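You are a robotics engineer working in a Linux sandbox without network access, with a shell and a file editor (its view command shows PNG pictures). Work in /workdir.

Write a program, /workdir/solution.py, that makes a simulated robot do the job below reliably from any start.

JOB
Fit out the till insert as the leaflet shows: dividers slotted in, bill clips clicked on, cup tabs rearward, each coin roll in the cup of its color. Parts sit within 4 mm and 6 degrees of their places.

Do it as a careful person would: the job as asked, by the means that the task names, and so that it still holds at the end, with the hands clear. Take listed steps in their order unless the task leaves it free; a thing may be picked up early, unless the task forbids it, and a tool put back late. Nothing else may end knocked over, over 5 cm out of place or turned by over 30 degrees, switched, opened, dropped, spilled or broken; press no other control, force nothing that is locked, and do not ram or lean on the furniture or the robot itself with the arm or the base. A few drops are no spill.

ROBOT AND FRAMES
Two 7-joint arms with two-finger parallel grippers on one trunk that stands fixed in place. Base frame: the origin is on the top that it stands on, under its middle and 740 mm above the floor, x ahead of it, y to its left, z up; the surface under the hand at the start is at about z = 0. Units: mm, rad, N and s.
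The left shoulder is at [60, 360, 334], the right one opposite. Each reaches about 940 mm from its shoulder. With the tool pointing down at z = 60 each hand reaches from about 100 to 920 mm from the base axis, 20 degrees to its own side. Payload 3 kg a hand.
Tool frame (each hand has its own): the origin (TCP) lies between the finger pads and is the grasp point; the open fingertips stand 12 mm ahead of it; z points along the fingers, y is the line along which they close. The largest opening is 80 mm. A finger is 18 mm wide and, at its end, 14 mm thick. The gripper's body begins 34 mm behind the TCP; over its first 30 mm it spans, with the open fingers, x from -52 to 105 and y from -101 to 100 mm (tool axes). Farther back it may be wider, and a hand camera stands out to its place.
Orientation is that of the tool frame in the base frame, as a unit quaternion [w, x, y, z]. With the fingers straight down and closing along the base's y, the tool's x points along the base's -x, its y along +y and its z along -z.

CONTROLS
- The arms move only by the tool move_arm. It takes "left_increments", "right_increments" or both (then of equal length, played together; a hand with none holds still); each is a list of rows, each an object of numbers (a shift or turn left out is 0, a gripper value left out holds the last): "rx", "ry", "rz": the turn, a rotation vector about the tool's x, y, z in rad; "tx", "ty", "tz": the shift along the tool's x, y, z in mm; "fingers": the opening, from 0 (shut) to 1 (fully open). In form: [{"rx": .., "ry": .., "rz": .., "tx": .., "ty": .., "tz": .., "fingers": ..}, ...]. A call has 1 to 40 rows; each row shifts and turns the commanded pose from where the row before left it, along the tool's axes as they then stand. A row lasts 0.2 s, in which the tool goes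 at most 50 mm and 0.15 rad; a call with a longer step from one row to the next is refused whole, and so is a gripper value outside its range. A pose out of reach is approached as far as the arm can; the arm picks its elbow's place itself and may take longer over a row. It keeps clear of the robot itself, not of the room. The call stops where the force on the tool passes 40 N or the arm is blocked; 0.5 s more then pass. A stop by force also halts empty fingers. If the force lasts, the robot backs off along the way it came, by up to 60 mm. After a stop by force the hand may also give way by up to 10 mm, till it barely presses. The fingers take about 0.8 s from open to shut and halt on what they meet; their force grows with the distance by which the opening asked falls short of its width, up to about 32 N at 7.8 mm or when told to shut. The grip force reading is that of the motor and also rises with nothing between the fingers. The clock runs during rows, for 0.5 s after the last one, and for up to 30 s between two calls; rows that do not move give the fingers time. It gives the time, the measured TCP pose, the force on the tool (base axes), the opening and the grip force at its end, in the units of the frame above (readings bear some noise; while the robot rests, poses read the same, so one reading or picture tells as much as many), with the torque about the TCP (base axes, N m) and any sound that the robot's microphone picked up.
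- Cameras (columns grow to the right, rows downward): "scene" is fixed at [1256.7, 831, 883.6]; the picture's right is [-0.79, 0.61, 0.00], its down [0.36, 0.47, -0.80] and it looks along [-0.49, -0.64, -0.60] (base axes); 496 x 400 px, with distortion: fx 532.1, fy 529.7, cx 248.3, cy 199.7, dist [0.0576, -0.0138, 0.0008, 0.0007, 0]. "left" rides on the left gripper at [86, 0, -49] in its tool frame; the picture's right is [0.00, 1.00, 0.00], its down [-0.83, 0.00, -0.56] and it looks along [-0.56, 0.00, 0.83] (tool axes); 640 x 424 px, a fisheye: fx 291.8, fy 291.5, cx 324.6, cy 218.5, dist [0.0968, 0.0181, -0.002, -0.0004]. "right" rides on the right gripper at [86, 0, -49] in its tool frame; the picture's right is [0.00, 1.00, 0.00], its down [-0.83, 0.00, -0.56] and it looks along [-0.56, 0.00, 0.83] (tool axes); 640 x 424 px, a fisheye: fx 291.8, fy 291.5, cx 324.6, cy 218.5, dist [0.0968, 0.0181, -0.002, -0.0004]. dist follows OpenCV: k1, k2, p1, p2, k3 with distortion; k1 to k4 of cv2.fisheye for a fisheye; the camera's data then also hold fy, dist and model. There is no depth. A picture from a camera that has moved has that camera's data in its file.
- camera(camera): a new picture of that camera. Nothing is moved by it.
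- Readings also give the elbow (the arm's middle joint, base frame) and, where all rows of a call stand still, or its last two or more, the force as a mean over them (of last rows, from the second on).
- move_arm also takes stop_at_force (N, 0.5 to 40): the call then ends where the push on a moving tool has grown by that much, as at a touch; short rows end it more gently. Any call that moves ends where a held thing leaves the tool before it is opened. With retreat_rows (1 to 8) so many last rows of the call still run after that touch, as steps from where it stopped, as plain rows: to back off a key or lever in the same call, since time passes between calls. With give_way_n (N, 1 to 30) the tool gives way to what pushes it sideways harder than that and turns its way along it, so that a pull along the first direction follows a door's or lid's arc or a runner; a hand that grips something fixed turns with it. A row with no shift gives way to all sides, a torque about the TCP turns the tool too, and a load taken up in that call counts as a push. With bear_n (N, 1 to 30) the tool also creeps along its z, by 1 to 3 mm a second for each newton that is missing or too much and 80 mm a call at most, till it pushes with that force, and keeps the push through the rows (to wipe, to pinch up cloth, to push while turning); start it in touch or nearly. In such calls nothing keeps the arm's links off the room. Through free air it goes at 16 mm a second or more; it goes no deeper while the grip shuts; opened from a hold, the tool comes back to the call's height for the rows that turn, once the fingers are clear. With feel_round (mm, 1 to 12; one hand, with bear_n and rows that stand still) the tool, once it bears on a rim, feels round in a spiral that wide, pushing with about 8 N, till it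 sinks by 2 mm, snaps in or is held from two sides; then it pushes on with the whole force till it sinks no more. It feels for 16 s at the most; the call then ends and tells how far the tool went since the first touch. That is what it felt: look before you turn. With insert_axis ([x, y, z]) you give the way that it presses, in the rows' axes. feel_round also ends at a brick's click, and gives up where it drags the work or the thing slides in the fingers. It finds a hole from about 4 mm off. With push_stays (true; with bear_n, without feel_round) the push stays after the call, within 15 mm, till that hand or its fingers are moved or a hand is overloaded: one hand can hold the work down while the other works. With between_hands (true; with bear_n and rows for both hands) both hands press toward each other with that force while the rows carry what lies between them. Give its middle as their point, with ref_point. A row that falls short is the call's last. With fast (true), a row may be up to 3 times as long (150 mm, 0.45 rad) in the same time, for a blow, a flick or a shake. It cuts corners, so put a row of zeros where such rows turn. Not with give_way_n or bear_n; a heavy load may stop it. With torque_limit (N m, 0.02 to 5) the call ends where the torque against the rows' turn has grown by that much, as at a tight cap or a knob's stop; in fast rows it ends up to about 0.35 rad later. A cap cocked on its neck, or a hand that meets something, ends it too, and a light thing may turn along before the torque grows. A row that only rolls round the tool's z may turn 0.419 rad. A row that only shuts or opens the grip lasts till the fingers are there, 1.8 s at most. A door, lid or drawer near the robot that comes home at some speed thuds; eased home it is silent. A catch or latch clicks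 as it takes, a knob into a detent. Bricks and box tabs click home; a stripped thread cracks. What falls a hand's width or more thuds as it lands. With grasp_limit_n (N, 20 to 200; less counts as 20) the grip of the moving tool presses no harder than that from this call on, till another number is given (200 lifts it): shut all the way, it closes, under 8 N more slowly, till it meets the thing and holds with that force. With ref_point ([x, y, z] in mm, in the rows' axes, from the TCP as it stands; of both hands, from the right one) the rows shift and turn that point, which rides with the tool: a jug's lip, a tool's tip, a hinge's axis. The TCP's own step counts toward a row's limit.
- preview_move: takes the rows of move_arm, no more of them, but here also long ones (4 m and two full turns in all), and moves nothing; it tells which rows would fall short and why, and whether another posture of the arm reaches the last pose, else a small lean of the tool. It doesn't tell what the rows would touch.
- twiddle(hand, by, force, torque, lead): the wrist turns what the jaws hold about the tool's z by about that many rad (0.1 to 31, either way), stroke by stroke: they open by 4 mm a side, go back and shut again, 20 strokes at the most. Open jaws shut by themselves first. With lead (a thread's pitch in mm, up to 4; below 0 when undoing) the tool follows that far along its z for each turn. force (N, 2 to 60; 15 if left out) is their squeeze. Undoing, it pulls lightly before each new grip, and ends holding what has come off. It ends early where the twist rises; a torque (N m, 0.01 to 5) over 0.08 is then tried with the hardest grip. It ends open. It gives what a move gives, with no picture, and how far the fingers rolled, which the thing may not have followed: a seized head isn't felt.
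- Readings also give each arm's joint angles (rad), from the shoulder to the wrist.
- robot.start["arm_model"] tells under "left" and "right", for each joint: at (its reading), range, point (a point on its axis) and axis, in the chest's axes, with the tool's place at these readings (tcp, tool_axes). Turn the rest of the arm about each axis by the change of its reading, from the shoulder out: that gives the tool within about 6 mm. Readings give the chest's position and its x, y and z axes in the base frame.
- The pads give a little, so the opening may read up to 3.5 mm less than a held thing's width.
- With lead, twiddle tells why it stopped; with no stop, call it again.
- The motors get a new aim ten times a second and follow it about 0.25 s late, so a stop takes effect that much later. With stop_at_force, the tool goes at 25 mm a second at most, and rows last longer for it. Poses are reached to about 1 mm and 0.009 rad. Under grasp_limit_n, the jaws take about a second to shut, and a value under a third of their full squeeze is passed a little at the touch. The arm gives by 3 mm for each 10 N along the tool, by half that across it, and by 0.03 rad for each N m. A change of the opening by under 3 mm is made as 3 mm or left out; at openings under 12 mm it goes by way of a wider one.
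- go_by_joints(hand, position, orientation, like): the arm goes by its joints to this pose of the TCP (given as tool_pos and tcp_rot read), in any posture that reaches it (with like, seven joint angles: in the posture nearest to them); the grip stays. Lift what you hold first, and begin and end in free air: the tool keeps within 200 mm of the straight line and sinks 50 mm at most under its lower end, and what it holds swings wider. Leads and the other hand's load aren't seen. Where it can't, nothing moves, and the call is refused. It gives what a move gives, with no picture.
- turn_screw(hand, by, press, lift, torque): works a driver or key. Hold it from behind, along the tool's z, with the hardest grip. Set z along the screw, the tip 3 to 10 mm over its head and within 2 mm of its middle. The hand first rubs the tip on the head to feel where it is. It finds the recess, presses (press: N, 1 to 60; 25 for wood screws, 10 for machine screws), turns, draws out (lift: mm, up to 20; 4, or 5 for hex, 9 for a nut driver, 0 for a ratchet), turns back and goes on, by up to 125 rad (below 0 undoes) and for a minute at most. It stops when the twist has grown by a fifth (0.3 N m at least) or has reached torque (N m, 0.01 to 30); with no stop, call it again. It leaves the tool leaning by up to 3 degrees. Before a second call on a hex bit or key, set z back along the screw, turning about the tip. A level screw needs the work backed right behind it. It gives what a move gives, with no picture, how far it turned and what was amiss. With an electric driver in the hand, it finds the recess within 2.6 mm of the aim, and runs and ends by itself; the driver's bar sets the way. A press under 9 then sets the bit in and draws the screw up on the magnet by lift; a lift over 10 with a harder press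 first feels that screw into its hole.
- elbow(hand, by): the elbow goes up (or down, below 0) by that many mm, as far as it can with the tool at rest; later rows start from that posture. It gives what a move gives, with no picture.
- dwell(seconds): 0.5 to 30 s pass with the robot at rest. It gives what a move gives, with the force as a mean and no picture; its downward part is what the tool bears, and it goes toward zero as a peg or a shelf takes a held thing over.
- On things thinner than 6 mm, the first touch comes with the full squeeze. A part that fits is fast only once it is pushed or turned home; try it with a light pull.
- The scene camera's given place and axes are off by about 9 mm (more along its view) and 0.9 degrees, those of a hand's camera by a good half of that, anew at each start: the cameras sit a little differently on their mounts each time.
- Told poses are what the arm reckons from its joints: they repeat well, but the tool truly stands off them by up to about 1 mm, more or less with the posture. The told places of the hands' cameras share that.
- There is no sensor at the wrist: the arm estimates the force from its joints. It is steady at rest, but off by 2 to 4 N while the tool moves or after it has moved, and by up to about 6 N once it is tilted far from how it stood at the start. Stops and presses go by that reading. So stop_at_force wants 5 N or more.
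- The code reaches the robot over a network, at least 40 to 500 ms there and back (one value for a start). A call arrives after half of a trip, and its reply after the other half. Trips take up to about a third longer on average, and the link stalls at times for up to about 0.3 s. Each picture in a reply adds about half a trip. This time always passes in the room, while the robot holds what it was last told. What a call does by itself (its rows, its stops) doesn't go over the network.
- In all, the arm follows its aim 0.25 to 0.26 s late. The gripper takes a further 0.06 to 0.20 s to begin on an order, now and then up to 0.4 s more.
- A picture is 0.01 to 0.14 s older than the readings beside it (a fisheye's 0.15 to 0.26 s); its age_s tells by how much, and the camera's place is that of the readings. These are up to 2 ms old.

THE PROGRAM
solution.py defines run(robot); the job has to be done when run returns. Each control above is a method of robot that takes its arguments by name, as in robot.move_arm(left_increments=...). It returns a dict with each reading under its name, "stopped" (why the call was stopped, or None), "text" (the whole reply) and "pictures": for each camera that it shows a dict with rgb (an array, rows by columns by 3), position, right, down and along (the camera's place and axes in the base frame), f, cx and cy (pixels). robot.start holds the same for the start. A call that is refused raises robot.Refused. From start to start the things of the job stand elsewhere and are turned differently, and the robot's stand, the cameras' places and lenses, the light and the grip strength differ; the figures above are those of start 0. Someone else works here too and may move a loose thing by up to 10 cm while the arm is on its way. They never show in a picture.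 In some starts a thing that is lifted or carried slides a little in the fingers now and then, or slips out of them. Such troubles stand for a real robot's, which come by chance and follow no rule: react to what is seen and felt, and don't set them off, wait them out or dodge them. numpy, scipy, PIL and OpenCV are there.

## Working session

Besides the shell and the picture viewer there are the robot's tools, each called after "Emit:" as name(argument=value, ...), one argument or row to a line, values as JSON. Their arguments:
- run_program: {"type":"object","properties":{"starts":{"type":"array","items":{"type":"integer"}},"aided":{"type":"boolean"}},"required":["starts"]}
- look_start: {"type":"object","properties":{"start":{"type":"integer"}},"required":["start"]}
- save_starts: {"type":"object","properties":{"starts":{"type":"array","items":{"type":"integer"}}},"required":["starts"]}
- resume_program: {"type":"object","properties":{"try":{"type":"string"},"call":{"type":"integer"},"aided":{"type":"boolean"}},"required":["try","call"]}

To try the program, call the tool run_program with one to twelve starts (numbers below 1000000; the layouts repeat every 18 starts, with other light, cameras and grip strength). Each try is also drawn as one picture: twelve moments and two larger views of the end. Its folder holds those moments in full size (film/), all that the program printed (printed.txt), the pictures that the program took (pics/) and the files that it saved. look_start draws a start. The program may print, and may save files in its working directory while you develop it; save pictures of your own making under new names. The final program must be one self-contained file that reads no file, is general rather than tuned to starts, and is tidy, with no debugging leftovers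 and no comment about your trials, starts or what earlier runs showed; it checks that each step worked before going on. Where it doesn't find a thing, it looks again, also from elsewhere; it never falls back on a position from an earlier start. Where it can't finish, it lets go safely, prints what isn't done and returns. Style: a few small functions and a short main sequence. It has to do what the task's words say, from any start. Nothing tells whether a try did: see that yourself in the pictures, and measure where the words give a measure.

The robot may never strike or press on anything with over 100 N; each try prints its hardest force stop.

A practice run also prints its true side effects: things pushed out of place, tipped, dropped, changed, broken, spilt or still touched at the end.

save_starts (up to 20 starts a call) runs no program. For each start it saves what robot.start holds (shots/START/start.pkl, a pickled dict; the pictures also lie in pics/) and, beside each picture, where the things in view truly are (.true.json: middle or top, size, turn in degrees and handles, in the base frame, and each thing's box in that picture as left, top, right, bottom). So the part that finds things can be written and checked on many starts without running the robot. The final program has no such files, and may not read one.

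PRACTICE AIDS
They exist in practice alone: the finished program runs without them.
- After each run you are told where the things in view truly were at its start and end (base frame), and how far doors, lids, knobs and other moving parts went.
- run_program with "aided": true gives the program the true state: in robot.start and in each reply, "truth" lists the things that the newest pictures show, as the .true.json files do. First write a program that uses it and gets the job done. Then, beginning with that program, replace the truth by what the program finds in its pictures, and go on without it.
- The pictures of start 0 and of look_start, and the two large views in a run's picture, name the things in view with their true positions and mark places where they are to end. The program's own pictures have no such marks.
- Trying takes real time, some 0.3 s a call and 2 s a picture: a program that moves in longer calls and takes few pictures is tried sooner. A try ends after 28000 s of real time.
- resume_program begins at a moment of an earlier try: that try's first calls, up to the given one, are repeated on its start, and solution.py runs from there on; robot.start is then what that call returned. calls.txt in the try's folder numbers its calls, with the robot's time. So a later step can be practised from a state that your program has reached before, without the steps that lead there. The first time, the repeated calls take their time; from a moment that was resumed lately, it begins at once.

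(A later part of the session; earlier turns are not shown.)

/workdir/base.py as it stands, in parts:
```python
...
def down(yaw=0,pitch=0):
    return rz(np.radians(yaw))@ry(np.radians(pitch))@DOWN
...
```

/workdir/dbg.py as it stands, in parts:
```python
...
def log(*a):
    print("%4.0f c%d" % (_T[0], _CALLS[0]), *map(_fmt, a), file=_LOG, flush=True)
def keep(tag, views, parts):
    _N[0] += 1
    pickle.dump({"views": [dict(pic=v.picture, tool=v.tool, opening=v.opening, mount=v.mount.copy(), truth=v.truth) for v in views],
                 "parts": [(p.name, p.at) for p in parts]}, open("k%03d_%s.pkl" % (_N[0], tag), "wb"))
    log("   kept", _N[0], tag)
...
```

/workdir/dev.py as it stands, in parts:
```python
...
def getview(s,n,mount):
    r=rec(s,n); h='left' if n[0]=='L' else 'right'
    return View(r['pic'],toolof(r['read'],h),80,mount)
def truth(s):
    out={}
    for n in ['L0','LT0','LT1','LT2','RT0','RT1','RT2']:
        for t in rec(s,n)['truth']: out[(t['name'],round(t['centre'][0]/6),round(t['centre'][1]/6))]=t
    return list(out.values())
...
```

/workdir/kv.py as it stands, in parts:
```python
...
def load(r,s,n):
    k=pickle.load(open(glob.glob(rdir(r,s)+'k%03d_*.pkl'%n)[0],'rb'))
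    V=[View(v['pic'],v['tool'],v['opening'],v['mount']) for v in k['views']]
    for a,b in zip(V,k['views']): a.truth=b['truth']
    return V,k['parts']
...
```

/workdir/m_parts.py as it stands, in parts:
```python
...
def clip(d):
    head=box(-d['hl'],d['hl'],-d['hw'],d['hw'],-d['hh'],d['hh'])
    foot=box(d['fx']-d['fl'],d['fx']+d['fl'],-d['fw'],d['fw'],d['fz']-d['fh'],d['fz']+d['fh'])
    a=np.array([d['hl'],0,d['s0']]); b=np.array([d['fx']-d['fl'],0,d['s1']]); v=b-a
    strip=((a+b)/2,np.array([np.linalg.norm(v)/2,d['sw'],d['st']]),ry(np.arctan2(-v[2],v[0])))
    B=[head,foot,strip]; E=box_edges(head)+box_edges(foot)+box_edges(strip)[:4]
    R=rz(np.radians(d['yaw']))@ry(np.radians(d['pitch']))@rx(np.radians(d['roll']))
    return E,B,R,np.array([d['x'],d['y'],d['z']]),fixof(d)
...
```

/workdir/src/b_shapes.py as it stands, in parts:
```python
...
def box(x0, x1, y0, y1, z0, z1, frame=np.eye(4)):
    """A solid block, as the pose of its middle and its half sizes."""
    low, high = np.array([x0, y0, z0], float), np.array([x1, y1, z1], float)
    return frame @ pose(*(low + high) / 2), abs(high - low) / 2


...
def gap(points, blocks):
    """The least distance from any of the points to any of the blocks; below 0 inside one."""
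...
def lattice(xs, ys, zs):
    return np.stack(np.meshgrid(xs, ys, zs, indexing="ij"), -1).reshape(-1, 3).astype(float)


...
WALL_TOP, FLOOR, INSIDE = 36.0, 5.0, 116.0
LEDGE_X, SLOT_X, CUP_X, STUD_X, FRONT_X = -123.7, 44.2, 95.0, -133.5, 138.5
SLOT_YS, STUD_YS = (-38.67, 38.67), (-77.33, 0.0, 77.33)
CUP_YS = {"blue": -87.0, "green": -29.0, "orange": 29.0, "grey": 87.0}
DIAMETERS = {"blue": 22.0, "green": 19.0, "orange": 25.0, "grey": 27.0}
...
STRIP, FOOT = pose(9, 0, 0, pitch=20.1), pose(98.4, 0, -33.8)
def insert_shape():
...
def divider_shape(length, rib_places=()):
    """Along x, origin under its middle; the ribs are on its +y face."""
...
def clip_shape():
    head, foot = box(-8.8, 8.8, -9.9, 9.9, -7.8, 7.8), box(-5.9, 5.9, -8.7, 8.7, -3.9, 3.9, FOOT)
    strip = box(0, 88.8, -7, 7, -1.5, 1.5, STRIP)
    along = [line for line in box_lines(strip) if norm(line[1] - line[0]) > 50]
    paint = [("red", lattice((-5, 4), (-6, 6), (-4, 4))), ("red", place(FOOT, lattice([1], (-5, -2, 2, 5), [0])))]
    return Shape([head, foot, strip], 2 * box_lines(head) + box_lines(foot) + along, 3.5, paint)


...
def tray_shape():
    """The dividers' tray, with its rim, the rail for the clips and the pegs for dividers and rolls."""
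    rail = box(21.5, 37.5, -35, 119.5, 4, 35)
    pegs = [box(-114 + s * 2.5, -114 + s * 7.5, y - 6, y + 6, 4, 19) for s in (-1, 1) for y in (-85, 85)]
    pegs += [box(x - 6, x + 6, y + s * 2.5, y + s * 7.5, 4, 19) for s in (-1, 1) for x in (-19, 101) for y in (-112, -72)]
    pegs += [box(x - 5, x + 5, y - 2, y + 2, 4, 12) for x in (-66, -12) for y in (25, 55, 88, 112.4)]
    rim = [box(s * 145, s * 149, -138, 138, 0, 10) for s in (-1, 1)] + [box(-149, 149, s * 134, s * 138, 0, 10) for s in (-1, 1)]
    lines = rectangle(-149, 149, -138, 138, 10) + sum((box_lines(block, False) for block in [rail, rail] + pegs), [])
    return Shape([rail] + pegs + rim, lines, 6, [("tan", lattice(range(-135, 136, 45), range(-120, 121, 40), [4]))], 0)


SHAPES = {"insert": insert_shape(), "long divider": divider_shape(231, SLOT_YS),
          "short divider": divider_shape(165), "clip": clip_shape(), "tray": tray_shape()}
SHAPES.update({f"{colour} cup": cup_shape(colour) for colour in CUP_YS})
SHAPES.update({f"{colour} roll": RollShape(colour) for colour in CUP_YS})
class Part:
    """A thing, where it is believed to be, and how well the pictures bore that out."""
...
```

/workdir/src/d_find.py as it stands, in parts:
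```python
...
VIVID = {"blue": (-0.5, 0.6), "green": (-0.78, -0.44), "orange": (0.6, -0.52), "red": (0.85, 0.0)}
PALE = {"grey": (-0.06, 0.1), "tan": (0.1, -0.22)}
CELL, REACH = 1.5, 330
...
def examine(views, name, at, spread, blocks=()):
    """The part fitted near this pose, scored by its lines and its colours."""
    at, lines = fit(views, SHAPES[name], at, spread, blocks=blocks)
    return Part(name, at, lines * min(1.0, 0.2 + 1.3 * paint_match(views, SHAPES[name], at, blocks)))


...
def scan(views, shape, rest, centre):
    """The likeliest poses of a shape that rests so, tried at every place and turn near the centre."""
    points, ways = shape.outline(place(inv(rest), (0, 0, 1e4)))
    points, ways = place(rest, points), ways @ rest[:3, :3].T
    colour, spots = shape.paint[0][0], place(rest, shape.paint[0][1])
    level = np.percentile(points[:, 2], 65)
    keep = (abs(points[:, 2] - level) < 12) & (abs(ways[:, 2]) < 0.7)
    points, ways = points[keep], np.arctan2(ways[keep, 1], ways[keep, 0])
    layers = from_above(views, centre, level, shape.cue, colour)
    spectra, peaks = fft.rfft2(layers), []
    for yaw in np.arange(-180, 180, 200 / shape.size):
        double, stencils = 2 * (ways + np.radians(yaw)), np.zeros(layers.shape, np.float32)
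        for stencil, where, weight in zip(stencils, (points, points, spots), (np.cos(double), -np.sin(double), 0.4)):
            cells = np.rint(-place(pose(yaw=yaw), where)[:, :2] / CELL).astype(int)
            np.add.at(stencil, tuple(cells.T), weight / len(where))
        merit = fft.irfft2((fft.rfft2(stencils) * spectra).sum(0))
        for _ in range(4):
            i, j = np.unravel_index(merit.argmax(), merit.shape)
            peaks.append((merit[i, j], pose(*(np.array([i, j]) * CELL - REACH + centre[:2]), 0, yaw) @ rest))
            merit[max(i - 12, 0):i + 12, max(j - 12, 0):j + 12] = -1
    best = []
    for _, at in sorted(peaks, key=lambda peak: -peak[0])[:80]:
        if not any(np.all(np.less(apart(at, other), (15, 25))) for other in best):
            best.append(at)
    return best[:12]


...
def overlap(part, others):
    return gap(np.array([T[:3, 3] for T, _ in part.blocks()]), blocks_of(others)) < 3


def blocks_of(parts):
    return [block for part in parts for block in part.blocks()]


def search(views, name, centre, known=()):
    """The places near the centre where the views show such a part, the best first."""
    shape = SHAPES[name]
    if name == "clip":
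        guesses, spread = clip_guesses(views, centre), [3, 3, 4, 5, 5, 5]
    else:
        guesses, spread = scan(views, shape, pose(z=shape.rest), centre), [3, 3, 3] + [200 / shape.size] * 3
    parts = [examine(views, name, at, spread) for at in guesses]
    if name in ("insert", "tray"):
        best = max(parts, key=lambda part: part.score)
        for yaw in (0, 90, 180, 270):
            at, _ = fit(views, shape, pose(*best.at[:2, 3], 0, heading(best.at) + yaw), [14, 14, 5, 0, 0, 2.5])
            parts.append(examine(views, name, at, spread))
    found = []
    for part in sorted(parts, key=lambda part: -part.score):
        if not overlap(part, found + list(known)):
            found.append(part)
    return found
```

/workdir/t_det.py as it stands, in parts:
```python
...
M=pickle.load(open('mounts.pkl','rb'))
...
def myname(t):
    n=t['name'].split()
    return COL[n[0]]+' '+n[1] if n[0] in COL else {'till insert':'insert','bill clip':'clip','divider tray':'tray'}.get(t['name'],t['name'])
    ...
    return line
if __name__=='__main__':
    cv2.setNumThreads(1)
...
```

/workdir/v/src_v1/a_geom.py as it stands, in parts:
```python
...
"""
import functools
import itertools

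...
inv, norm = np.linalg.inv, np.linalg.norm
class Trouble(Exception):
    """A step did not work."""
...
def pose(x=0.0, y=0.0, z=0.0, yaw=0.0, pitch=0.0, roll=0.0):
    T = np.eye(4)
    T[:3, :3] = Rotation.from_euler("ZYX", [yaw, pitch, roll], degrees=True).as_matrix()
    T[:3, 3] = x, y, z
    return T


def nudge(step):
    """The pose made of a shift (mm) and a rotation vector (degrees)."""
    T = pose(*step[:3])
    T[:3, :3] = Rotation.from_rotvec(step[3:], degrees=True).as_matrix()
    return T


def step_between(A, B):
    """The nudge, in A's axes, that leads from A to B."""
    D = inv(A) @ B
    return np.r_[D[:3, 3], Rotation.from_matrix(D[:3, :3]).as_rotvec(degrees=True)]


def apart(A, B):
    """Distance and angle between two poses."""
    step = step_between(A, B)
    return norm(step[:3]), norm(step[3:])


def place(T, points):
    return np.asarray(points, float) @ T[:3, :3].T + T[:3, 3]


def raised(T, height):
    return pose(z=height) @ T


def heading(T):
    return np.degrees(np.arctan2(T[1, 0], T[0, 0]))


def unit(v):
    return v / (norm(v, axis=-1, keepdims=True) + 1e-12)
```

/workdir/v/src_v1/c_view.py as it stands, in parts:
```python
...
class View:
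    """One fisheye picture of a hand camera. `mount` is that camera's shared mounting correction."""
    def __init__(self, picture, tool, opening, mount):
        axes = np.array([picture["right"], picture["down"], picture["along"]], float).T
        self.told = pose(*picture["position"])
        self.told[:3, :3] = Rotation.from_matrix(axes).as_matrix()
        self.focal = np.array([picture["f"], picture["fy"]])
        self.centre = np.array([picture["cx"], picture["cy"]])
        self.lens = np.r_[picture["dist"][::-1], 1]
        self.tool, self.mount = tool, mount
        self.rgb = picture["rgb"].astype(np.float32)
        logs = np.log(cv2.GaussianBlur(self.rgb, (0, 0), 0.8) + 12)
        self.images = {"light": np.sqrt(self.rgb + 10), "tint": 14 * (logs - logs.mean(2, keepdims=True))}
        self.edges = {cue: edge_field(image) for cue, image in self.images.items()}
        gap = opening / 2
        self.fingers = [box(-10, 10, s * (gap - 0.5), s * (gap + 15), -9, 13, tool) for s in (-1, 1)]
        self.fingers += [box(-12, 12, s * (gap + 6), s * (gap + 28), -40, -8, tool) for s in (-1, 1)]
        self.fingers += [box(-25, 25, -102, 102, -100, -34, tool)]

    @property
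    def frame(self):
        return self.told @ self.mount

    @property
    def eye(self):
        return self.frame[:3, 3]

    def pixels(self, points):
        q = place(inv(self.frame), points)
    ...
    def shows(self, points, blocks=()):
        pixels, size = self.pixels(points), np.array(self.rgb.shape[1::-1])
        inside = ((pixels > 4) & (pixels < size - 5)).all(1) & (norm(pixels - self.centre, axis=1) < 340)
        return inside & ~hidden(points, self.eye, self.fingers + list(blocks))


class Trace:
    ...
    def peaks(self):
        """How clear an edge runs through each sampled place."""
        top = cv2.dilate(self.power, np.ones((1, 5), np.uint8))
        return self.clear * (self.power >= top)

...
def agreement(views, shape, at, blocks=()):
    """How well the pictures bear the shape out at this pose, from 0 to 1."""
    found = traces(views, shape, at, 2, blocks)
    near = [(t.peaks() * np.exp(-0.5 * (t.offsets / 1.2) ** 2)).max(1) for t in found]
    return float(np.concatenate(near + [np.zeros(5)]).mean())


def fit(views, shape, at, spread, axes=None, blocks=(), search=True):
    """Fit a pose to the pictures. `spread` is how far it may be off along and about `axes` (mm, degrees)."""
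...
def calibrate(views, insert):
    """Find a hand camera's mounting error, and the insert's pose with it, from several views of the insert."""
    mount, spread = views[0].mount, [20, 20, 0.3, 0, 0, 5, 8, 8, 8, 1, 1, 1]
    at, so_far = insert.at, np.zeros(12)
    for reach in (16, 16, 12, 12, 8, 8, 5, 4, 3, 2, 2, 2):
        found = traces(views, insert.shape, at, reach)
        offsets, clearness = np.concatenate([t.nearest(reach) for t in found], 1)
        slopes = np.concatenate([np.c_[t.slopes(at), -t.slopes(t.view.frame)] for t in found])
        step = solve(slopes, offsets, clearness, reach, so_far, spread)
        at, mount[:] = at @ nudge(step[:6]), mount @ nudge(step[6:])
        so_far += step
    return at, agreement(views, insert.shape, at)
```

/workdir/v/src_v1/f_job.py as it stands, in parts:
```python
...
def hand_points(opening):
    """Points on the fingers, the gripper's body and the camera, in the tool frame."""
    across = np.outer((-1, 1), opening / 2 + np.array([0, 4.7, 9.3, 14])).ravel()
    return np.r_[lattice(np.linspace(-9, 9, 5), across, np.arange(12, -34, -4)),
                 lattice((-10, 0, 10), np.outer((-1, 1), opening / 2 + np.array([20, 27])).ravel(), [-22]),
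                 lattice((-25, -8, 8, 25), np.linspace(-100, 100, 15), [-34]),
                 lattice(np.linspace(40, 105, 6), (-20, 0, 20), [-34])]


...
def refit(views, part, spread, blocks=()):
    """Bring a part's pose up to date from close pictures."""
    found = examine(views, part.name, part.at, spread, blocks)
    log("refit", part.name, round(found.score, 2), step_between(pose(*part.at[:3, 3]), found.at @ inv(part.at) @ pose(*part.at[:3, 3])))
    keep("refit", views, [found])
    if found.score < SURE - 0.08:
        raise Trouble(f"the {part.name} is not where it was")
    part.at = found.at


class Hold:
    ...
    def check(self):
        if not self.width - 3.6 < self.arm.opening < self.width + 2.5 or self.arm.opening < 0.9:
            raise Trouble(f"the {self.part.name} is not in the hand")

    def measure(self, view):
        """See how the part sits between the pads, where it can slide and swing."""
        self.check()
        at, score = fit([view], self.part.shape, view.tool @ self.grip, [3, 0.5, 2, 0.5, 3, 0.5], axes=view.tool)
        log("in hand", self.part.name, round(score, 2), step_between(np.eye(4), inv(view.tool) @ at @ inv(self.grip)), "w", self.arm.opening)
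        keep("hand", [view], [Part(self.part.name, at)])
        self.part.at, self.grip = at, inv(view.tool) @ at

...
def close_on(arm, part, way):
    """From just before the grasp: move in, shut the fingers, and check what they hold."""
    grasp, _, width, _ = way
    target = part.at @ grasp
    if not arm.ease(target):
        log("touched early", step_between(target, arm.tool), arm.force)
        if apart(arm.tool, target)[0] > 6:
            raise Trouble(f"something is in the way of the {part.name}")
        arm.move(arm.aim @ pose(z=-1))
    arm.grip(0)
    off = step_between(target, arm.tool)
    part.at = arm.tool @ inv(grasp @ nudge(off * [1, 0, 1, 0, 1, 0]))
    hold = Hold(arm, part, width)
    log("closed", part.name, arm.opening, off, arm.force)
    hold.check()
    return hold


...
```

```bash
cd /workdir; sed -i 's/\[("tan", lattice(range(-135/[("brown", lattice(range(-135/' src/b_shapes.py; sed -i 's/PALE = {"grey": (-0.06, 0.1), "tan": (0.1, -0.22)}/PALE = {"grey": (-0.06, 0.1), "tan": (0.1, -0.22), "brown": (0.1, -0.1)}/' src/d_find.py
python3 - <<'E'
p='/workdir/src/c_view.py'; s=open(p).read()
a=s.index('        gap = opening / 2\n'); b=s.index('    @property\n    def frame')
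s=s[:a]+'        self.screens = hand_blocks(tool, opening)\n\n'+s[b:]
s=s.replace('self.fingers + list(blocks)','self.screens + list(blocks)')
open(p,'w').write(s)
p='/workdir/src/b_shapes.py'; s=open(p).read()
s=s.rstrip('\n')+'''


def blocks_of(parts):
    return [block for part in parts for block in part.blocks()]


def hand_blocks(tool, opening):
    """The fingers and the gripper's body, as they stand in the way of a view."""
    half = opening / 2
    tips = [box(-10, 10, s * (half - 0.5), s * (half + 15), -9, 13, tool) for s in (-1, 1)]
    roots = [box(-12, 12, s * (half + 6), s * (half + 28), -40, -8, tool) for s in (-1, 1)]
    return tips + roots + [box(-25, 25, -102, 102, -100, -34, tool)]


'''
open(p,'w').write(s)
p='/workdir/src/d_find.py'; s=open(p).read()
s=s.replace('''def blocks_of(parts):
    return [block for part in parts for block in part.blocks()]


''','')
open(p,'w').write(s)
p='/workdir/src/a_geom.py'; s=open(p).read()
s=s.replace('import functools\n','import collections\nimport functools\n')
s=s.replace('''def place(T, points):''','''def near(A, B, distance, angle):
    return bool(np.all(np.less(apart(A, B), (distance, angle))))


def place(T, points):''')
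s=s.replace('''def unit(v):''','''def levelled(T):
    return pose(*T[:2, 3], 0, heading(T))


def unit(v):''')
open(p,'w').write(s)
p='/workdir/src/d_find.py'; s=open(p).read()
s=s.replace('np.all(np.less(apart(at, other), (15, 25)))','near(at, other, 15, 25)').replace('pose(*best.at[:2, 3], 0, heading(best.at) + yaw)','levelled(best.at) @ pose(yaw=yaw)')
open(p,'w').write(s)
p='/workdir/src/c_view.py'; s=open(p).read()
s=s.replace('''    near = [(t.peaks()''','''    hits = [(t.peaks()''').replace('np.concatenate(near + [np.zeros(5)])','np.concatenate(hits + [np.zeros(5)])')
open(p,'w').write(s)
E
cat > src/e_arm.py <<'E'
# ---------------------------------------------------------------- arms

DOWN = pose(pitch=180)
CAMERA = pose(86, 0, -49, pitch=-34.2)
CRUISE = 135.0


def viewpoint(target, distance, yaw, elevation):
    """The tool pose from which the hand's camera looks at the target."""
    tool = pose(yaw=yaw, pitch=elevation - 55.8) @ DOWN
    return pose(*(target - place(tool @ CAMERA, (0, 0, distance)))) @ tool


class Arm:
    """One arm: the pose last commanded (`aim`), the pose read (`tool`), and what it holds."""

    def __init__(self, robot, side):
        self.robot, self.side, self.sign = robot, side, 1 if side == "left" else -1
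        self.mount, self.hold, self.parked, self.heard = np.eye(4), None, False, ""
        self.read(robot.start)
        self.aim = self.tool

    def read(self, reply):
        self.tool = pose(*reply[f"{self.side}_tool_pos"])
        self.tool[:3, :3] = Rotation.from_quat(np.roll(reply[f"{self.side}_tcp_rot"], -1)).as_matrix()
        self.opening, self.heard = reply[f"{self.side}_grip_width"], self.heard + reply["text"]

    def order(self, control, **arguments):
        """Give an order; says whether the arm carried it out to its end."""
        try:
            reply = control(**arguments)
            self.read(reply)
            through = not reply["stopped"] and near(self.aim, self.tool, 16, 4)
        except self.robot.Refused as refusal:
            log("refused", refusal)
            through = False
        if not through:
            self.aim = self.tool
        return through

    def play(self, rows, **options):
        return self.order(self.robot.move_arm, **{f"{self.side}_increments": rows}, **options)

    def move(self, target, pace=30, **options):
        """Go straight to a near pose; says whether the hand got there."""
        start, whole, rows = self.aim, step_between(self.aim, target), []
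        count = min(int(max(norm(whole[:3]) / pace, norm(whole[3:]) / 8)) + 1, 40)
        for share in np.arange(1, count + 1) / count:
            then = start @ nudge(whole * share)
            step, self.aim = step_between(self.aim, then) * np.repeat([1, np.pi / 180], 3), then
            rows.append(dict(zip(("tx", "ty", "tz", "rx", "ry", "rz"), step.tolist())))
        return self.play(rows, **options)

    def bearing(self, tool):
        return np.degrees(np.arctan2(tool[1, 3] - 360 * self.sign, tool[0, 3] - 60))

    def winding(self, tool):
        """How far the wrist's last joint stands from the middle of its range with the tool at that pose."""
        _, _, z, w = Rotation.from_matrix((tool @ DOWN)[:3, :3]).as_quat()
        return (self.sign * (np.degrees(2 * np.arctan2(z, w)) - self.bearing(tool)) + 225) % 360 - 180

    def swing(self, target):
        """Go by the joints to a pose in free air, and end there with the elbow up."""
        like = np.radians([-self.sign * self.bearing(target), 12, 0, 126, 0, 46, self.winding(target) - 45])
        turn, self.aim = np.roll(Rotation.from_matrix(target[:3, :3]).as_quat(), 1), target
        return self.order(self.robot.go_by_joints, hand=self.side, position=target[:3, 3].tolist(),
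                          orientation=turn.tolist(), like=like.tolist())

    def travel(self, target):
        """Go up, across and down to a pose."""
        self.parked = False
        up, over = (raised(T, max(0, CRUISE - T[2, 3])) for T in (self.aim, target))
        for go, goal in ((self.move, up), (self.swing, over), (self.move, target)):
            if not near(self.aim, goal, 0.01, 0.01) and not go(goal):
                raise Trouble(f"the {self.side} hand did not get where it should")

    def slack(self):
        """What must be added to a pose for the tool to stand there."""
        return self.aim @ inv(self.tool)

    def reach(self, target):
        """Go to a near pose in free air, as exactly as the arm can."""
        for _ in range(3):
            if not self.move(self.slack() @ target, pace=15):
                raise Trouble(f"the {self.side} hand was held up")
            if near(self.tool, target, 0.4, 0.2):
                break

    def ease(self, target, force=8):
        """Go slowly to a near pose; says whether the hand got there without meeting that force."""
        return self.move(target, pace=4, stop_at_force=force)

    def grip(self, opening):
        if abs(opening - self.opening) > 1 or opening == 0:
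            self.play([{"fingers": float(min(opening / 80, 1))}])

    def let_go(self):
        self.hold = None
        self.grip(self.opening + 13)
        self.move(self.aim @ pose(z=-50), pace=15)

    def look(self):
        self.read(self.robot.dwell(seconds=0.5))
        return View(self.robot.camera(camera=self.side)["pictures"][self.side], self.tool, self.opening, self.mount)

    def look_at(self, target, distance, yaw, elevation):
        """A picture of the target; the yaw is given for the right arm and mirrored for the left."""
        if not self.hold:
            self.grip(80)
        self.travel(viewpoint(target, distance, -self.sign * yaw, elevation))
        return self.look()

    def park(self):
        if not self.parked:
            self.travel(pose(450, 450 * self.sign, 300, -40 * self.sign) @ DOWN)
            self.parked = True


E
cat > src/f_cell.py <<'E'
# ---------------------------------------------------------------- the workplace

Step = collections.namedtuple("Step", "name seat")
STEPS = [Step("long divider", pose(SLOT_X, 0, FLOOR, 90))]
STEPS += [Step("short divider", pose((LEDGE_X + SLOT_X - 2) / 2, y, FLOOR)) for y in SLOT_YS]
STEPS += [Step("clip", pose(STUD_X, y, WALL_TOP + 8)) for y in STUD_YS]
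STEPS += [Step(f"{colour} cup", pose(CUP_X, y, FLOOR)) for colour, y in CUP_YS.items()]
STEPS += [Step(f"{colour} roll", pose(CUP_X, y, FLOOR + 4.5 + DIAMETERS[colour] / 2)) for colour, y in CUP_YS.items()]
LIKELY, SURE = 0.38, 0.5


class Cell:
    """The two arms, the insert, the numbers of the steps done, the loose things, and grasps that failed."""

    def __init__(self, robot):
        self.left, self.right = Arm(robot, "left"), Arm(robot, "right")
        self.insert, self.done, self.loose, self.failed = None, set(), [], []

    def other(self, arm):
        return self.right if arm is self.left else self.left

    def use(self, arm):
        """Get the other arm out of this one's way."""
        self.other(arm).park()
        return arm

    def arm_for(self, at):
        return self.left if at[1, 3] > self.insert.at[1, 3] else self.right

    def seated(self, but=None):
        return [Part(STEPS[k].name, self.insert.at @ STEPS[k].seat) for k in self.done - {but}]

    def fit_insert(self, views, blocks=()):
        """The insert's pose as these views show it, or None if it is not where it was."""
        at, score = fit(views, self.insert.shape, self.insert.at, [3, 3, 1.5, 0.4, 0.4, 1],
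                        blocks=blocks_of(self.seated()) + list(blocks))
        log("insert", score, step_between(self.insert.at, at)); keep("insert", views, [Part("insert", at)])
        return at if score > 0.45 else None


def find_insert(cell, arm):
    for target, yaw in (((510, 0, 0), 0), ((540, 120, 0), 30), ((540, -120, 0), 60)):
        found = search([cell.use(arm).look_at(target, 400, yaw, 85)], "insert", target)[0]
        log("find insert", found.score, found.at)
        if found.score > 0.25:
            cell.insert = Part("insert", levelled(found.at))
            return
    raise Trouble("the insert is not in sight")


def calibrate_camera(cell, arm):
    for _ in range(3):
        middle = place(cell.insert.at, (0, 0, 20))
        views = [cell.use(arm).look_at(middle, *how)
                 for how in ((270, 0, 85), (250, -50, 62), (250, 70, 60), (250, 170, 62), (270, 170, 85))]
        at = calibrate(views, cell.insert)
        scores = [agreement([view], cell.insert.shape, at) for view in views]
        log("calibrated", arm.side, np.array(scores) * 10, step_between(np.eye(4), arm.mount), at)
        if min(scores) > SURE:
            cell.insert.at = levelled(at)
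            return
        arm.mount[:] = np.eye(4)
        find_insert(cell, arm)
    raise Trouble("the pictures of the insert do not agree")


def survey(cell, turn=0):
    """Look over the table, place by place, until every part still needed has been seen."""
    wanted = collections.Counter(["tray"] + [step.name for k, step in enumerate(STEPS) if k not in cell.done])
    found = []
    for x, y in ((30, -290), (30, 290), (0, 0), (-80, -520), (-80, 520)):
        sure = [part for part in found if part.score > SURE]
        missing = wanted - collections.Counter(part.name for part in sure)
        if not missing:
            break
        arm, centre = cell.use(cell.left if y > 0 else cell.right), cell.insert.at[:3, 3] + (x, y, 0)
        views = [arm.look_at(centre + (20, aside, 0), 340, turn, elevation)
                 for aside, elevation in ((-80, 85), (80, 85), (0, 62))]
        for name in filter(missing.get, SHAPES):
            parts = search(views, name, centre, cell.seated() + [part for part in found if part.score > SURE])
            found += [part for part in parts if part.score > LIKELY]
            log("survey", y, name, *[(round(p.score, 2), p.at) for p in parts[:wanted[name] + 1] if p.score > .25])
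        keep("survey", views, found)
    cell.loose = []
    for part in sorted(found, key=lambda part: -part.score):
        if wanted[part.name] and not overlap(part, cell.loose):
            cell.loose.append(part)
            wanted[part.name] -= 1


def sits_home(cell, views, k):
    """Whether the views show the part of step k in its place."""
    name, seat = STEPS[k].name, cell.insert.at @ STEPS[k].seat
    blocks = blocks_of(cell.seated(but=k) + [cell.insert])
    guesses = [seat] + [seat @ pose(z=15, pitch=tilt) for tilt in (-9, 9) if "divider" in name]
    found = max((examine(views, name, at, [2.5] * 6, blocks) for at in guesses), key=lambda part: part.score)
    off = step_between(seat, found.at) * ((0.5, 1, 1, 0, 1, 1) if found.kind == "roll" else 1)
    log("home?", name, found.score, off); keep("home", views, [found])
    return found.score > 0.25 and norm(off[:3]) < 4 and norm(off[3:]) < 6


def misplaced(cell, arm, numbers):
    """Look at the insert, and from other sides if need be: which of these steps' parts are not in place."""
    for sides in (((260, 0, 82), (260, 100, 52)), ((230, 60, 80), (260, -30, 58), (260, 160, 60))):
        views = [cell.use(arm).look_at(place(cell.insert.at, (20, 0, 20)), *how) for how in sides]
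        at = cell.fit_insert(views)
        if at is None:
            find_insert(cell, arm)
            continue
        cell.insert.at = levelled(at)
        numbers = {k for k in numbers if not sits_home(cell, views, k)}
        if not numbers:
            break
    return numbers


E
cat > src/g_pick.py <<'E'
# ---------------------------------------------------------------- picking

# The tool's pose in the part's frame, the opening beforehand, the width held, and whether the part can be seated so.
Grasp = collections.namedtuple("Grasp", "tool opening width final", defaults=[True])
BY_THE_HEAD = Grasp(pose(0, 0, 6.5, 180) @ DOWN, 34, 20)
TABLE = box(-1000, 2000, -1500, 1500, -100, 2)


def hand_points(opening):
    """Points on the fingers, the gripper's body and the camera, in the tool frame."""
    across = np.outer((-1, 1), opening / 2 + np.array([0, 3.5, 7, 10.5, 14])).ravel()
    return np.r_[lattice(np.linspace(-9, 9, 6), across, np.arange(12, -34, -4)),
                 lattice((-10, 0, 10), np.outer((-1, 1), opening / 2 + np.array([20, 27])).ravel(), [-22]),
                 lattice((-25, -8, 8, 25), np.linspace(-100, 100, 15), [-34]),
                 lattice(np.linspace(40, 105, 6), (-20, 0, 20), [-34])]


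def grasps(part):
    """The ways to take the part, the preferred ones first."""
    if part.kind == "divider":
        return [Grasp(pose(0, 0, 31, yaw) @ DOWN, 20, 4) for yaw in (0, 180)]
    if part.kind == "cup":
        return [Grasp(pose(-39.5, 0, 51, yaw) @ DOWN, 22, 5) for yaw in (90, -90)]
    if part.kind == "roll":
        width = 2 * part.shape.radius
        return [Grasp(pose(x, 0, 8, yaw) @ DOWN, width + room, width)
                for x in (0, 10, -10) for room in (16, 8) for yaw in (0, 180)]
    sideways = pose(roll=-90 if part.at[2, 1] > 0 else 90)
    by_strip = [Grasp(STRIP @ sideways @ pose(x, 0, height, 180) @ DOWN, opening, 3, False)
                for height in (7, 9) for opening in (16, 11) for x in (66, 71, 76, 61)]
    by_foot = [Grasp(FOOT @ sideways @ pose(4, 0, height, 180) @ DOWN, opening, 8, False)
               for height in (7, 9) for opening in (20, 15)]
    return [BY_THE_HEAD, BY_THE_HEAD._replace(opening=28)] + by_strip + by_foot


def rate(cell, part, grasp, seat):
    """The merit of a grasp: room for the hand, a hand that points down, and a wrist that is little wound."""
    arm, tool = cell.arm_for(part.at), part.at @ grasp.tool
    others = [cell.insert] + cell.seated() + [other for other in cell.loose if other is not part]
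    room = gap(place(tool, hand_points(grasp.opening)), blocks_of(others) + [TABLE])
    winding = max(abs(arm.winding(tool)), abs(arm.winding(cell.insert.at @ seat @ grasp.tool)) * grasp.final)
    lean = np.degrees(np.arccos(np.clip(-tool[2, 2], -1, 1)))
    failures = sum(near(tool, other, 8, 15) for other in cell.failed)
    return (min(room, 4) + 3 * grasp.final + 0.03 * tool[2, 3] - 3 * failures
            - 0.01 * winding - 0.1 * max(winding - 150, 0) - 0.5 * max(lean - 30, 0))


def choose(cell, step):
    """The loose part and the grasp that suit this step best."""
    options = [(rate(cell, part, grasp, step.seat) - 0.04 * rank, part, grasp)
               for part in cell.loose if part.name == step.name for rank, grasp in enumerate(grasps(part))]
    if not options:
        raise Trouble(f"no {step.name} is in sight")
    merit, part, grasp = max(options, key=lambda option: option[0])
    log("grasp", part.name, merit, part.at, grasp.tool, grasp[1:])
    return part, grasp


class Hold:
    """A part in a hand: its pose in the tool frame (`grip`), and a tool pose at which it can be put down (`rest`)."""

    def __init__(self, arm, part, grasp):
        self.arm, self.part, self.grasp, self.rest = arm, part, grasp, arm.tool
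        self.grip = inv(arm.tool) @ part.at

    @property
    def at(self):
        return self.arm.tool @ self.grip

    def tool_for(self, at):
        return at @ inv(self.grip)

    def check(self):
        if not max(self.grasp.width - 3.6, 0.9) < self.arm.opening < self.grasp.width + 2.5:
            raise Trouble(f"the {self.part.name} is not in the hand")

    def measure(self, view, spread=(3, 0.5, 3, 0.3, 3, 0.5)):
        """See how the part sits between the pads, where it can slide and swing."""
        self.check()
        tool, swings = self.arm.tool, (0, -8, 8) if spread[4] else (0,)
        fits = [fit([view], self.part.shape, tool @ pose(pitch=swing) @ self.grip, spread, tool) for swing in swings]
        at, score = max(fits, key=lambda result: result[1] - 0.005 * apart(self.at, result[0])[1])
        log("in hand", self.part.name, score, step_between(np.eye(4), inv(tool) @ at @ inv(self.grip)), "w", self.arm.opening)
        keep("hand", [view], [Part(self.part.name, at)])
        self.part.at, self.grip = at, inv(tool) @ at
        if score < 0.33 or (self.part.kind != "roll" and not near(self.grip, inv(self.grasp.tool), 40, 14)):
            raise Trouble(f"the {self.part.name} has slipped in the hand")


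def take(arm, part, grasp, spread, blocks):
    """Close in on the part, placing it anew from each picture on the way, and shut the fingers on it."""
    arm.grip(grasp.opening)
    arm.travel(part.at @ grasp.tool @ pose(z=-90))
    views = []
    for share, back in ((1, 36), (0.5, 28)):
        views.append(arm.look())
        at, score = fit(views, part.shape, part.at, share * np.array(spread), blocks=blocks)
        log("refit", part.name, score, step_between(pose(*part.at[:3, 3]), at @ inv(part.at) @ pose(*part.at[:3, 3])))
        keep("refit", views, [Part(part.name, at)])
        if score < 0.36:
            raise Trouble(f"the {part.name} is not where it was")
        part.at = Part(part.name, at).at
        arm.reach(part.at @ grasp.tool @ pose(z=-back))
    target = part.at @ grasp.tool
    if not arm.ease(arm.slack() @ target):
        log("touched early", step_between(target, arm.tool))
        if not near(arm.tool, target, 5, 4):
            raise Trouble(f"something is in the way of the {part.name}")
        arm.move(arm.aim @ pose(z=-1))
    arm.grip(0)
    part.at = arm.tool @ inv(grasp.tool @ nudge(step_between(target, arm.tool) * [1, 0, 1, 0, 1, 0]))
    arm.hold = Hold(arm, part, grasp)
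    log("closed", part.name, arm.opening, step_between(target, arm.tool))
    arm.hold.check()
    return arm.hold


def pick(cell, part, grasp):
    arm, others = cell.use(cell.arm_for(part.at)), [other for other in cell.loose if other is not part]
    cell.failed.append(part.at @ grasp.tool)
    hold = take(arm, part, grasp, (4, 4, 1, 1, 1, 2.5), blocks_of(others))
    cell.loose = others
    arm.move(raised(arm.aim, 45), pace=12)
    hold.check()
    cell.failed.pop()
    return hold


def hand_over(cell, hold):
    """Pass a clip that was taken from its side to the other hand, which takes it by its head."""
    giver, taker = hold.arm, cell.other(hold.arm)
    tilted = pose(560, cell.insert.at[1, 3], 165, roll=45 * giver.sign)
    spot = min((tilted @ pose(yaw=yaw) @ pose(-45) for yaw in (0, 180)), key=lambda at: hold.tool_for(at)[2, 2])
    giver.travel(hold.tool_for(spot))
    hold.measure(giver.look())
    taken = take(taker, hold.part, BY_THE_HEAD, (3, 3, 3, 2, 2, 2), hand_blocks(giver.tool, giver.opening))
    giver.let_go()
    giver.move(giver.aim @ pose(20, 0, -60))
    cell.use(taker)
    return taken


def put_down(arm):
    """Lower what the hand holds until it rests, let go of it, and draw the hand back."""
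    if arm.hold and arm.opening > 0.9:
        arm.travel(raised(arm.hold.rest, 45))
        arm.ease(arm.hold.rest)
    if not arm.parked:
        arm.let_go()


E
cat > src/h_seat.py <<'E'
# ---------------------------------------------------------------- seating

def watch_divider(cell, hold, insert):
    """Have the other hand's camera measure the divider from the side, against the insert."""
    across = 125 if hold.part.name == "long divider" else 90
    view = cell.other(hold.arm).look_at(hold.at[:3, 3], 345, across, 35)
    view.screens += hand_blocks(hold.arm.tool, hold.arm.opening)
    seen = cell.fit_insert([view], hold.part.blocks())
    if seen is None:
        raise Trouble("the insert is not where it was")
    view.told = insert @ inv(seen) @ view.told
    hold.measure(view, (4, 0, 3, 0, 3, 0))


def line_up(cell, hold, seat, height):
    """Hover over the seat and measure the held part against the insert; gives the seat as the hand sees it."""
    arm, divider = hold.arm, hold.part.kind == "divider"
    for _ in range(4):
        hover = raised(hold.tool_for(cell.insert.at @ seat), height)
        arm.travel(hover)
        view = arm.look()
        hold.measure(view, *[(0, 1, 0, 0.1, 0, 0.5)] * divider)
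        insert = cell.fit_insert([view], hold.part.blocks())
        if insert is None:
            find_insert(cell, arm)
            continue
        cell.insert.at = levelled(insert)
        if divider:
            watch_divider(cell, hold, insert)
            hold.measure(view, (0, 0.5, 0, 0.1, 0, 0.3))
        if near(hover, raised(hold.tool_for(insert @ seat), height), 6, 5):
            return insert @ seat
    raise Trouble(f"the {hold.part.name} could not be lined up")


def height_over(hold, seat):
    return hold.at[2, 3] - seat[2, 3]


def seat_divider(cell, hold, seat):
    """Dip one end into its slot, slide it to the slot's back, then bring the other end down."""
    arm, seat = hold.arm, line_up(cell, hold, seat, 55)
    half, end = hold.part.shape.blocks[0][1][0], 1 if seat[0, 0] > -0.5 else -1

    def tilted(slide, height, dip):
        corner, slope = pose(end * half), end * np.degrees(dip / half / 2)
        return hold.tool_for(seat @ pose(end * slide, 0, height) @ corner @ pose(pitch=slope) @ inv(corner))

    arm.reach(tilted(-2, 40, 11))
    slack = arm.slack()
    for stage in ((-2, 25, 11), (2.3, 25, 11), (2.3, 23, 0), (1, 18, 0), (0.5, -4, 0)):
        through = arm.ease(slack @ tilted(*stage), force=14)
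        log("stage", stage, through, step_between(seat, hold.at))
        if not through:
            break
    return height_over(hold, seat) < 3


def seat_clip(cell, hold, seat):
    """Set the head on its stud, feeling round for it if need be, and press until it clicks."""
    arm, seat = hold.arm, line_up(cell, hold, seat, 25)
    arm.reach(hold.tool_for(raised(seat, 11)))
    arm.heard = ""
    arm.ease(arm.slack() @ hold.tool_for(raised(seat, -3)))
    log("touch", step_between(seat, hold.at))
    if height_over(hold, seat) > 4.5:
        arm.play([{}] * 3, bear_n=30, feel_round=4)
        log("felt", step_between(seat, hold.at))
    if "snap" not in arm.heard:
        arm.ease(arm.aim @ pose(z=20), force=32)
        log("pressed", step_between(seat, hold.at))
    return "snap" in arm.heard


def seat_cup(cell, hold, seat):
    arm, seat = hold.arm, line_up(cell, hold, seat, 60)
    arm.reach(hold.tool_for(raised(seat, 36)))
    through = arm.ease(arm.slack() @ hold.tool_for(raised(seat, -3)))
    log("down", through, step_between(seat, hold.at))
    return height_over(hold, seat) < 3.5


def seat_roll(cell, hold, seat):
    """Lower the roll into its cup as far as the rim lets the fingertips go."""
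    arm, seat = hold.arm, line_up(cell, hold, seat, 70)
    tool = hold.tool_for(seat)
    tool = raised(tool, FLOOR + 30 + 13.5 - tool[2, 3])
    arm.reach(raised(tool, 12))
    through = arm.ease(arm.slack() @ tool)
    log("down", through, step_between(seat, hold.at))
    return near(arm.tool, tool, 4, 4)


SEATING = {"divider": seat_divider, "clip": seat_clip, "cup": seat_cup, "roll": seat_roll}


def seat_part(cell, hold, seat):
    """Seat the held part, lining it up anew if it does not go home, and let go of it."""
    arm, part = hold.arm, hold.part
    if part.kind == "roll" or part.name == "short divider":
        seat = min((seat, seat @ pose(yaw=180)), key=lambda at: abs(arm.winding(hold.tool_for(cell.insert.at @ at))))
    if part.kind in ("divider", "clip"):
        hold.rest = hold.tool_for(cell.insert.at @ seat)
    for _ in range(4):
        home = SEATING[part.kind](cell, hold, seat)
        hold.check()
        if home:
            arm.let_go()
            return
        arm.move(raised(arm.aim, 40), pace=8)
        find_insert(cell, arm)
    raise Trouble(f"the {part.name} does not go home")


# ---------------------------------------------------------------- the job

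def do_step(cell, k):
    hold = pick(cell, *choose(cell, STEPS[k]))
    if not hold.grasp.final:
        hold = hand_over(cell, hold)
    seat_part(cell, hold, STEPS[k].seat)
    if misplaced(cell, hold.arm, {k}):
        raise Trouble(f"the {STEPS[k].name} is not in its place")
    cell.done.add(k)


def free_hands(cell):
    for arm in sorted((cell.left, cell.right), key=lambda arm: arm.hold is not None):
        put_down(arm)
        arm.park()


def complete(cell, k):
    """Do a step; after a mishap, free the hands, look at everything anew and try again."""
    for turn in (30, -30, 60, 0, 30, -30):
        try:
            return do_step(cell, k)
        except Trouble as trouble:
            print(f"Trying again: {trouble}."); log("TROUBLE", trouble)
            free_hands(cell)
            find_insert(cell, cell.right)
            survey(cell, turn)
    raise Trouble(f"the {STEPS[k].name} could not be fitted")


def run(robot):
    cell, everything = Cell(robot), set(range(len(STEPS)))
    try:
        find_insert(cell, cell.left)
        for arm in (cell.left, cell.right):
            calibrate_camera(cell, arm)
        for _ in range(3):
            survey(cell)
            for k in sorted(everything - cell.done):
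                complete(cell, k)
            cell.done -= misplaced(cell, cell.right, everything)
            if cell.done == everything:
                break
    except Trouble as trouble:
        print(f"Giving up: {trouble}.")
    free_hands(cell)
    print("Not done: " + ", ".join(STEPS[k].name for k in sorted(everything - cell.done)) if cell.done != everything else "Done.")
E
rm src/f_job.py
python3 - <<'E'
p='/workdir/src/c_view.py'; s=open(p).read()
s=s.replace("    return at, agreement(views, insert.shape, at)\n","    return at\n"); open(p,'w').write(s)
p='/workdir/src/b_shapes.py'; s=open(p).read()
a=s.index('SHAPES = {'); b=s.index('SHAPES.update')
s=s[:a]+'''SHAPES = {"insert": insert_shape(), "short divider": divider_shape(165),
          "long divider": divider_shape(231, SLOT_YS), "clip": clip_shape(), "tray": tray_shape()}
'''+s[b:]
open(p,'w').write(s)
E
./build.sh dbg.py
cat > t_plan.py <<'E'
from t_det import *
import types
LOG=[]
import dev
def quiet(*a): pass
dev.log=dev.keep=quiet
class A(Arm):
    def __init__(s,side): s.side,s.sign=side,1 if side=='left' else -1
def found(s):
    f='v/found%d.pkl'%s
    if os.path.exists(f): return [Part(*p) for p in pickle.load(open(f,'rb'))]
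    out=[]
    for name in list(SHAPES)[1:]:
        T=[t for t in truth(s) if myname(t)==name]
        h='L' if T[0]['centre'][1]>50 else 'R'
        V=[getview(s,h+'T%d'%k,M[s,h][0]) for k in range(3)]
        n={'clip':3,'short divider':2}.get(name,1)
        out+=search(V,name,np.array([540,330 if h=='L' else -290]),[p for p in out if p.score>.5])[:n]
    pickle.dump([(p.name,p.at,p.score) for p in out],open(f,'wb')); return out
def job(s):
    cell=Cell.__new__(Cell); cell.left,cell.right=A('left'),A('right'); cell.insert=Part('insert',M[s,'L'][1]); cell.done=set(); cell.failed=[]; cell.loose=found(s)
    line=f'{s}: min score {min(p.score for p in cell.loose):.2f} '
    for k,st in enumerate(STEPS):
        part,g=choose(cell,st); tool=part.at@g.tool
        others=[cell.insert]+cell.seated()+[o for o in cell.loose if o is not part]
        room=gap(place(tool,hand_points(g.opening)),blocks_of(others)+[TABLE]); arm=cell.arm_for(part.at)
        w=arm.winding(tool); w2=arm.winding(cell.insert.at@st.seat@g.tool) if g.final else 0
        if room<3.5 or not g.final or max(abs(w),abs(w2))>150: line+=f'\n    {st.name} room {room:.1f} #{[x.tool is not None and np.allclose(x.tool,g.tool) and x.opening==g.opening for x in grasps(part)].index(True)} w{g.width} o{g.opening} wind {w:.0f} {w2:.0f} lean {np.degrees(np.arccos(-tool[2,2])):.0f}'
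        cell.loose=[o for o in cell.loose if o is not part]; cell.done.add(k)
    return line
if __name__=='__main__':
    cv2.setNumThreads(1)
    with Pool(2) as P:
        for l in P.imap(job,range(18,36)): print(l,flush=True)
E
time python3 t_plan.py
```

```text
1144 solution.py
18: min score 0.52 
    clip room 1.8 #1 w20 o28 wind 62 -89 lean 19
19: min score 0.24 
    clip room 2.7 #0 w20 o34 wind -72 -86 lean 15
    clip room 4.3 #2 w3 o16 wind 104 0 lean 2
    clip room 6.0 #18 w8 o20 wind 141 0 lean 2
    grey cup room 41.6 #0 w5 o22 wind 161 -3 lean 1
20: min score 0.31 
    orange roll room 3.0 #10 w25.0 o33.0 wind 88 70 lean 0
21: min score 0.23 
    clip room 5.3 #9 w3 o11 wind -85 0 lean 1
    clip room 3.0 #20 w8 o20 wind 41 0 lean 9
22: min score 0.31 
    clip room 2.7 #10 w3 o16 wind 25 0 lean 3
23: min score 0.28 
    clip room 11.0 #18 w8 o20 wind -157 0 lean 10
24: min score 0.58 
    clip room 12.4 #2 w3 o16 wind 28 0 lean 8
    clip room 5.3 #2 w3 o16 wind -7 0 lean 2
    clip room 5.2 #10 w3 o16 wind 103 0 lean 10
25: min score 0.57 
    clip room 9.7 #2 w3 o16 wind 69 0 lean 6
    clip room 4.3 #2 w3 o16 wind -65 0 lean 4
26: min score 0.38 
    grey cup room 40.4 #0 w5 o22 wind 158 0 lean 1
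27: min score 0.28 
    short divider room -0.5 #0 w4 o20 wind 45 76 lean 1
    clip room 4.4 #19 w8 o15 wind 4 0 lean 5
    clip room 5.1 #20 w8 o20 wind 105 0 lean 9
28: min score 0.11 
    short divider room 1.1 #1 w4 o20 wind 65 -95 lean 2
    clip room -7.8 #1 w20 o28 wind -83 -91 lean 16
    orange roll room 1.9 #1 w25.0 o41.0 wind 68 -102 lean 0
29: min score 0.16 
    long divider room 0.5 #1 w4 o20 wind -48 -11 lean 0
    clip room 2.0 #20 w8 o20 wind -77 0 lean 4
    clip room -2.4 #0 w20 o34 wind -136 -88 lean 1
    clip room -3.8 #1 w20 o28 wind -142 -96 lean 2
    green roll room -0.3 #11 w19.0 o27.0 wind 31 -101 lean 1
    orange roll room -6.9 #2 w25.0 o33.0 wind 36 74 lean 0
30: min score 0.34 
    clip room 0.4 #0 w20 o34 wind 124 -90 lean 20
    orange roll room 1.3 #8 w25.0 o41.0 wind 57 80 lean 0
31: min score 0.15 
    clip room 4.4 #20 w8 o20 wind -139 0 lean 9
    orange roll room 2.2 #8 w25.0 o41.0 wind 59 80 lean 0
32: min score 0.28 
    long divider room -2.5 #1 w4 o20 wind -50 -15 lean 0
    short divider room 2.9 #1 w4 o20 wind 53 -104 lean 1
    clip room 0.0 #0 w20 o34 wind -136 -87 lean 0
    clip room -2.8 #0 w20 o34 wind -150 -94 lean 2
    clip room -42.6 #5 w3 o16 wind 132 0 lean 90
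    green roll room 3.2 #2 w19.0 o27.0 wind 29 75 lean 1
    orange roll room -1.2 #4 w25.0 o41.0 wind 69 69 lean 0
33: min score 0.28 
    clip room 21.0 #0 w20 o34 wind -151 -98 lean 2
34: min score 0.25 
    long divider room 0.5 #1 w4 o20 wind -42 -16 lean 0
    clip room 3.0 #1 w20 o28 wind -138 -95 lean 1
    clip room 8.4 #18 w8 o20 wind 104 0 lean 0
    orange roll room -4.4 #1 w25.0 o41.0 wind -5 -111 lean 0
35: min score 0.40 
    short divider room 3.4 #0 w4 o20 wind 53 79 lean 0
    clip room 8.0 #2 w3 o16 wind -98 0 lean 6
    clip room 6.1 #2 w3 o16 wind 150 0 lean 2
real	6m13.149s
user	12m5.874s
sys	0m4.822s
```

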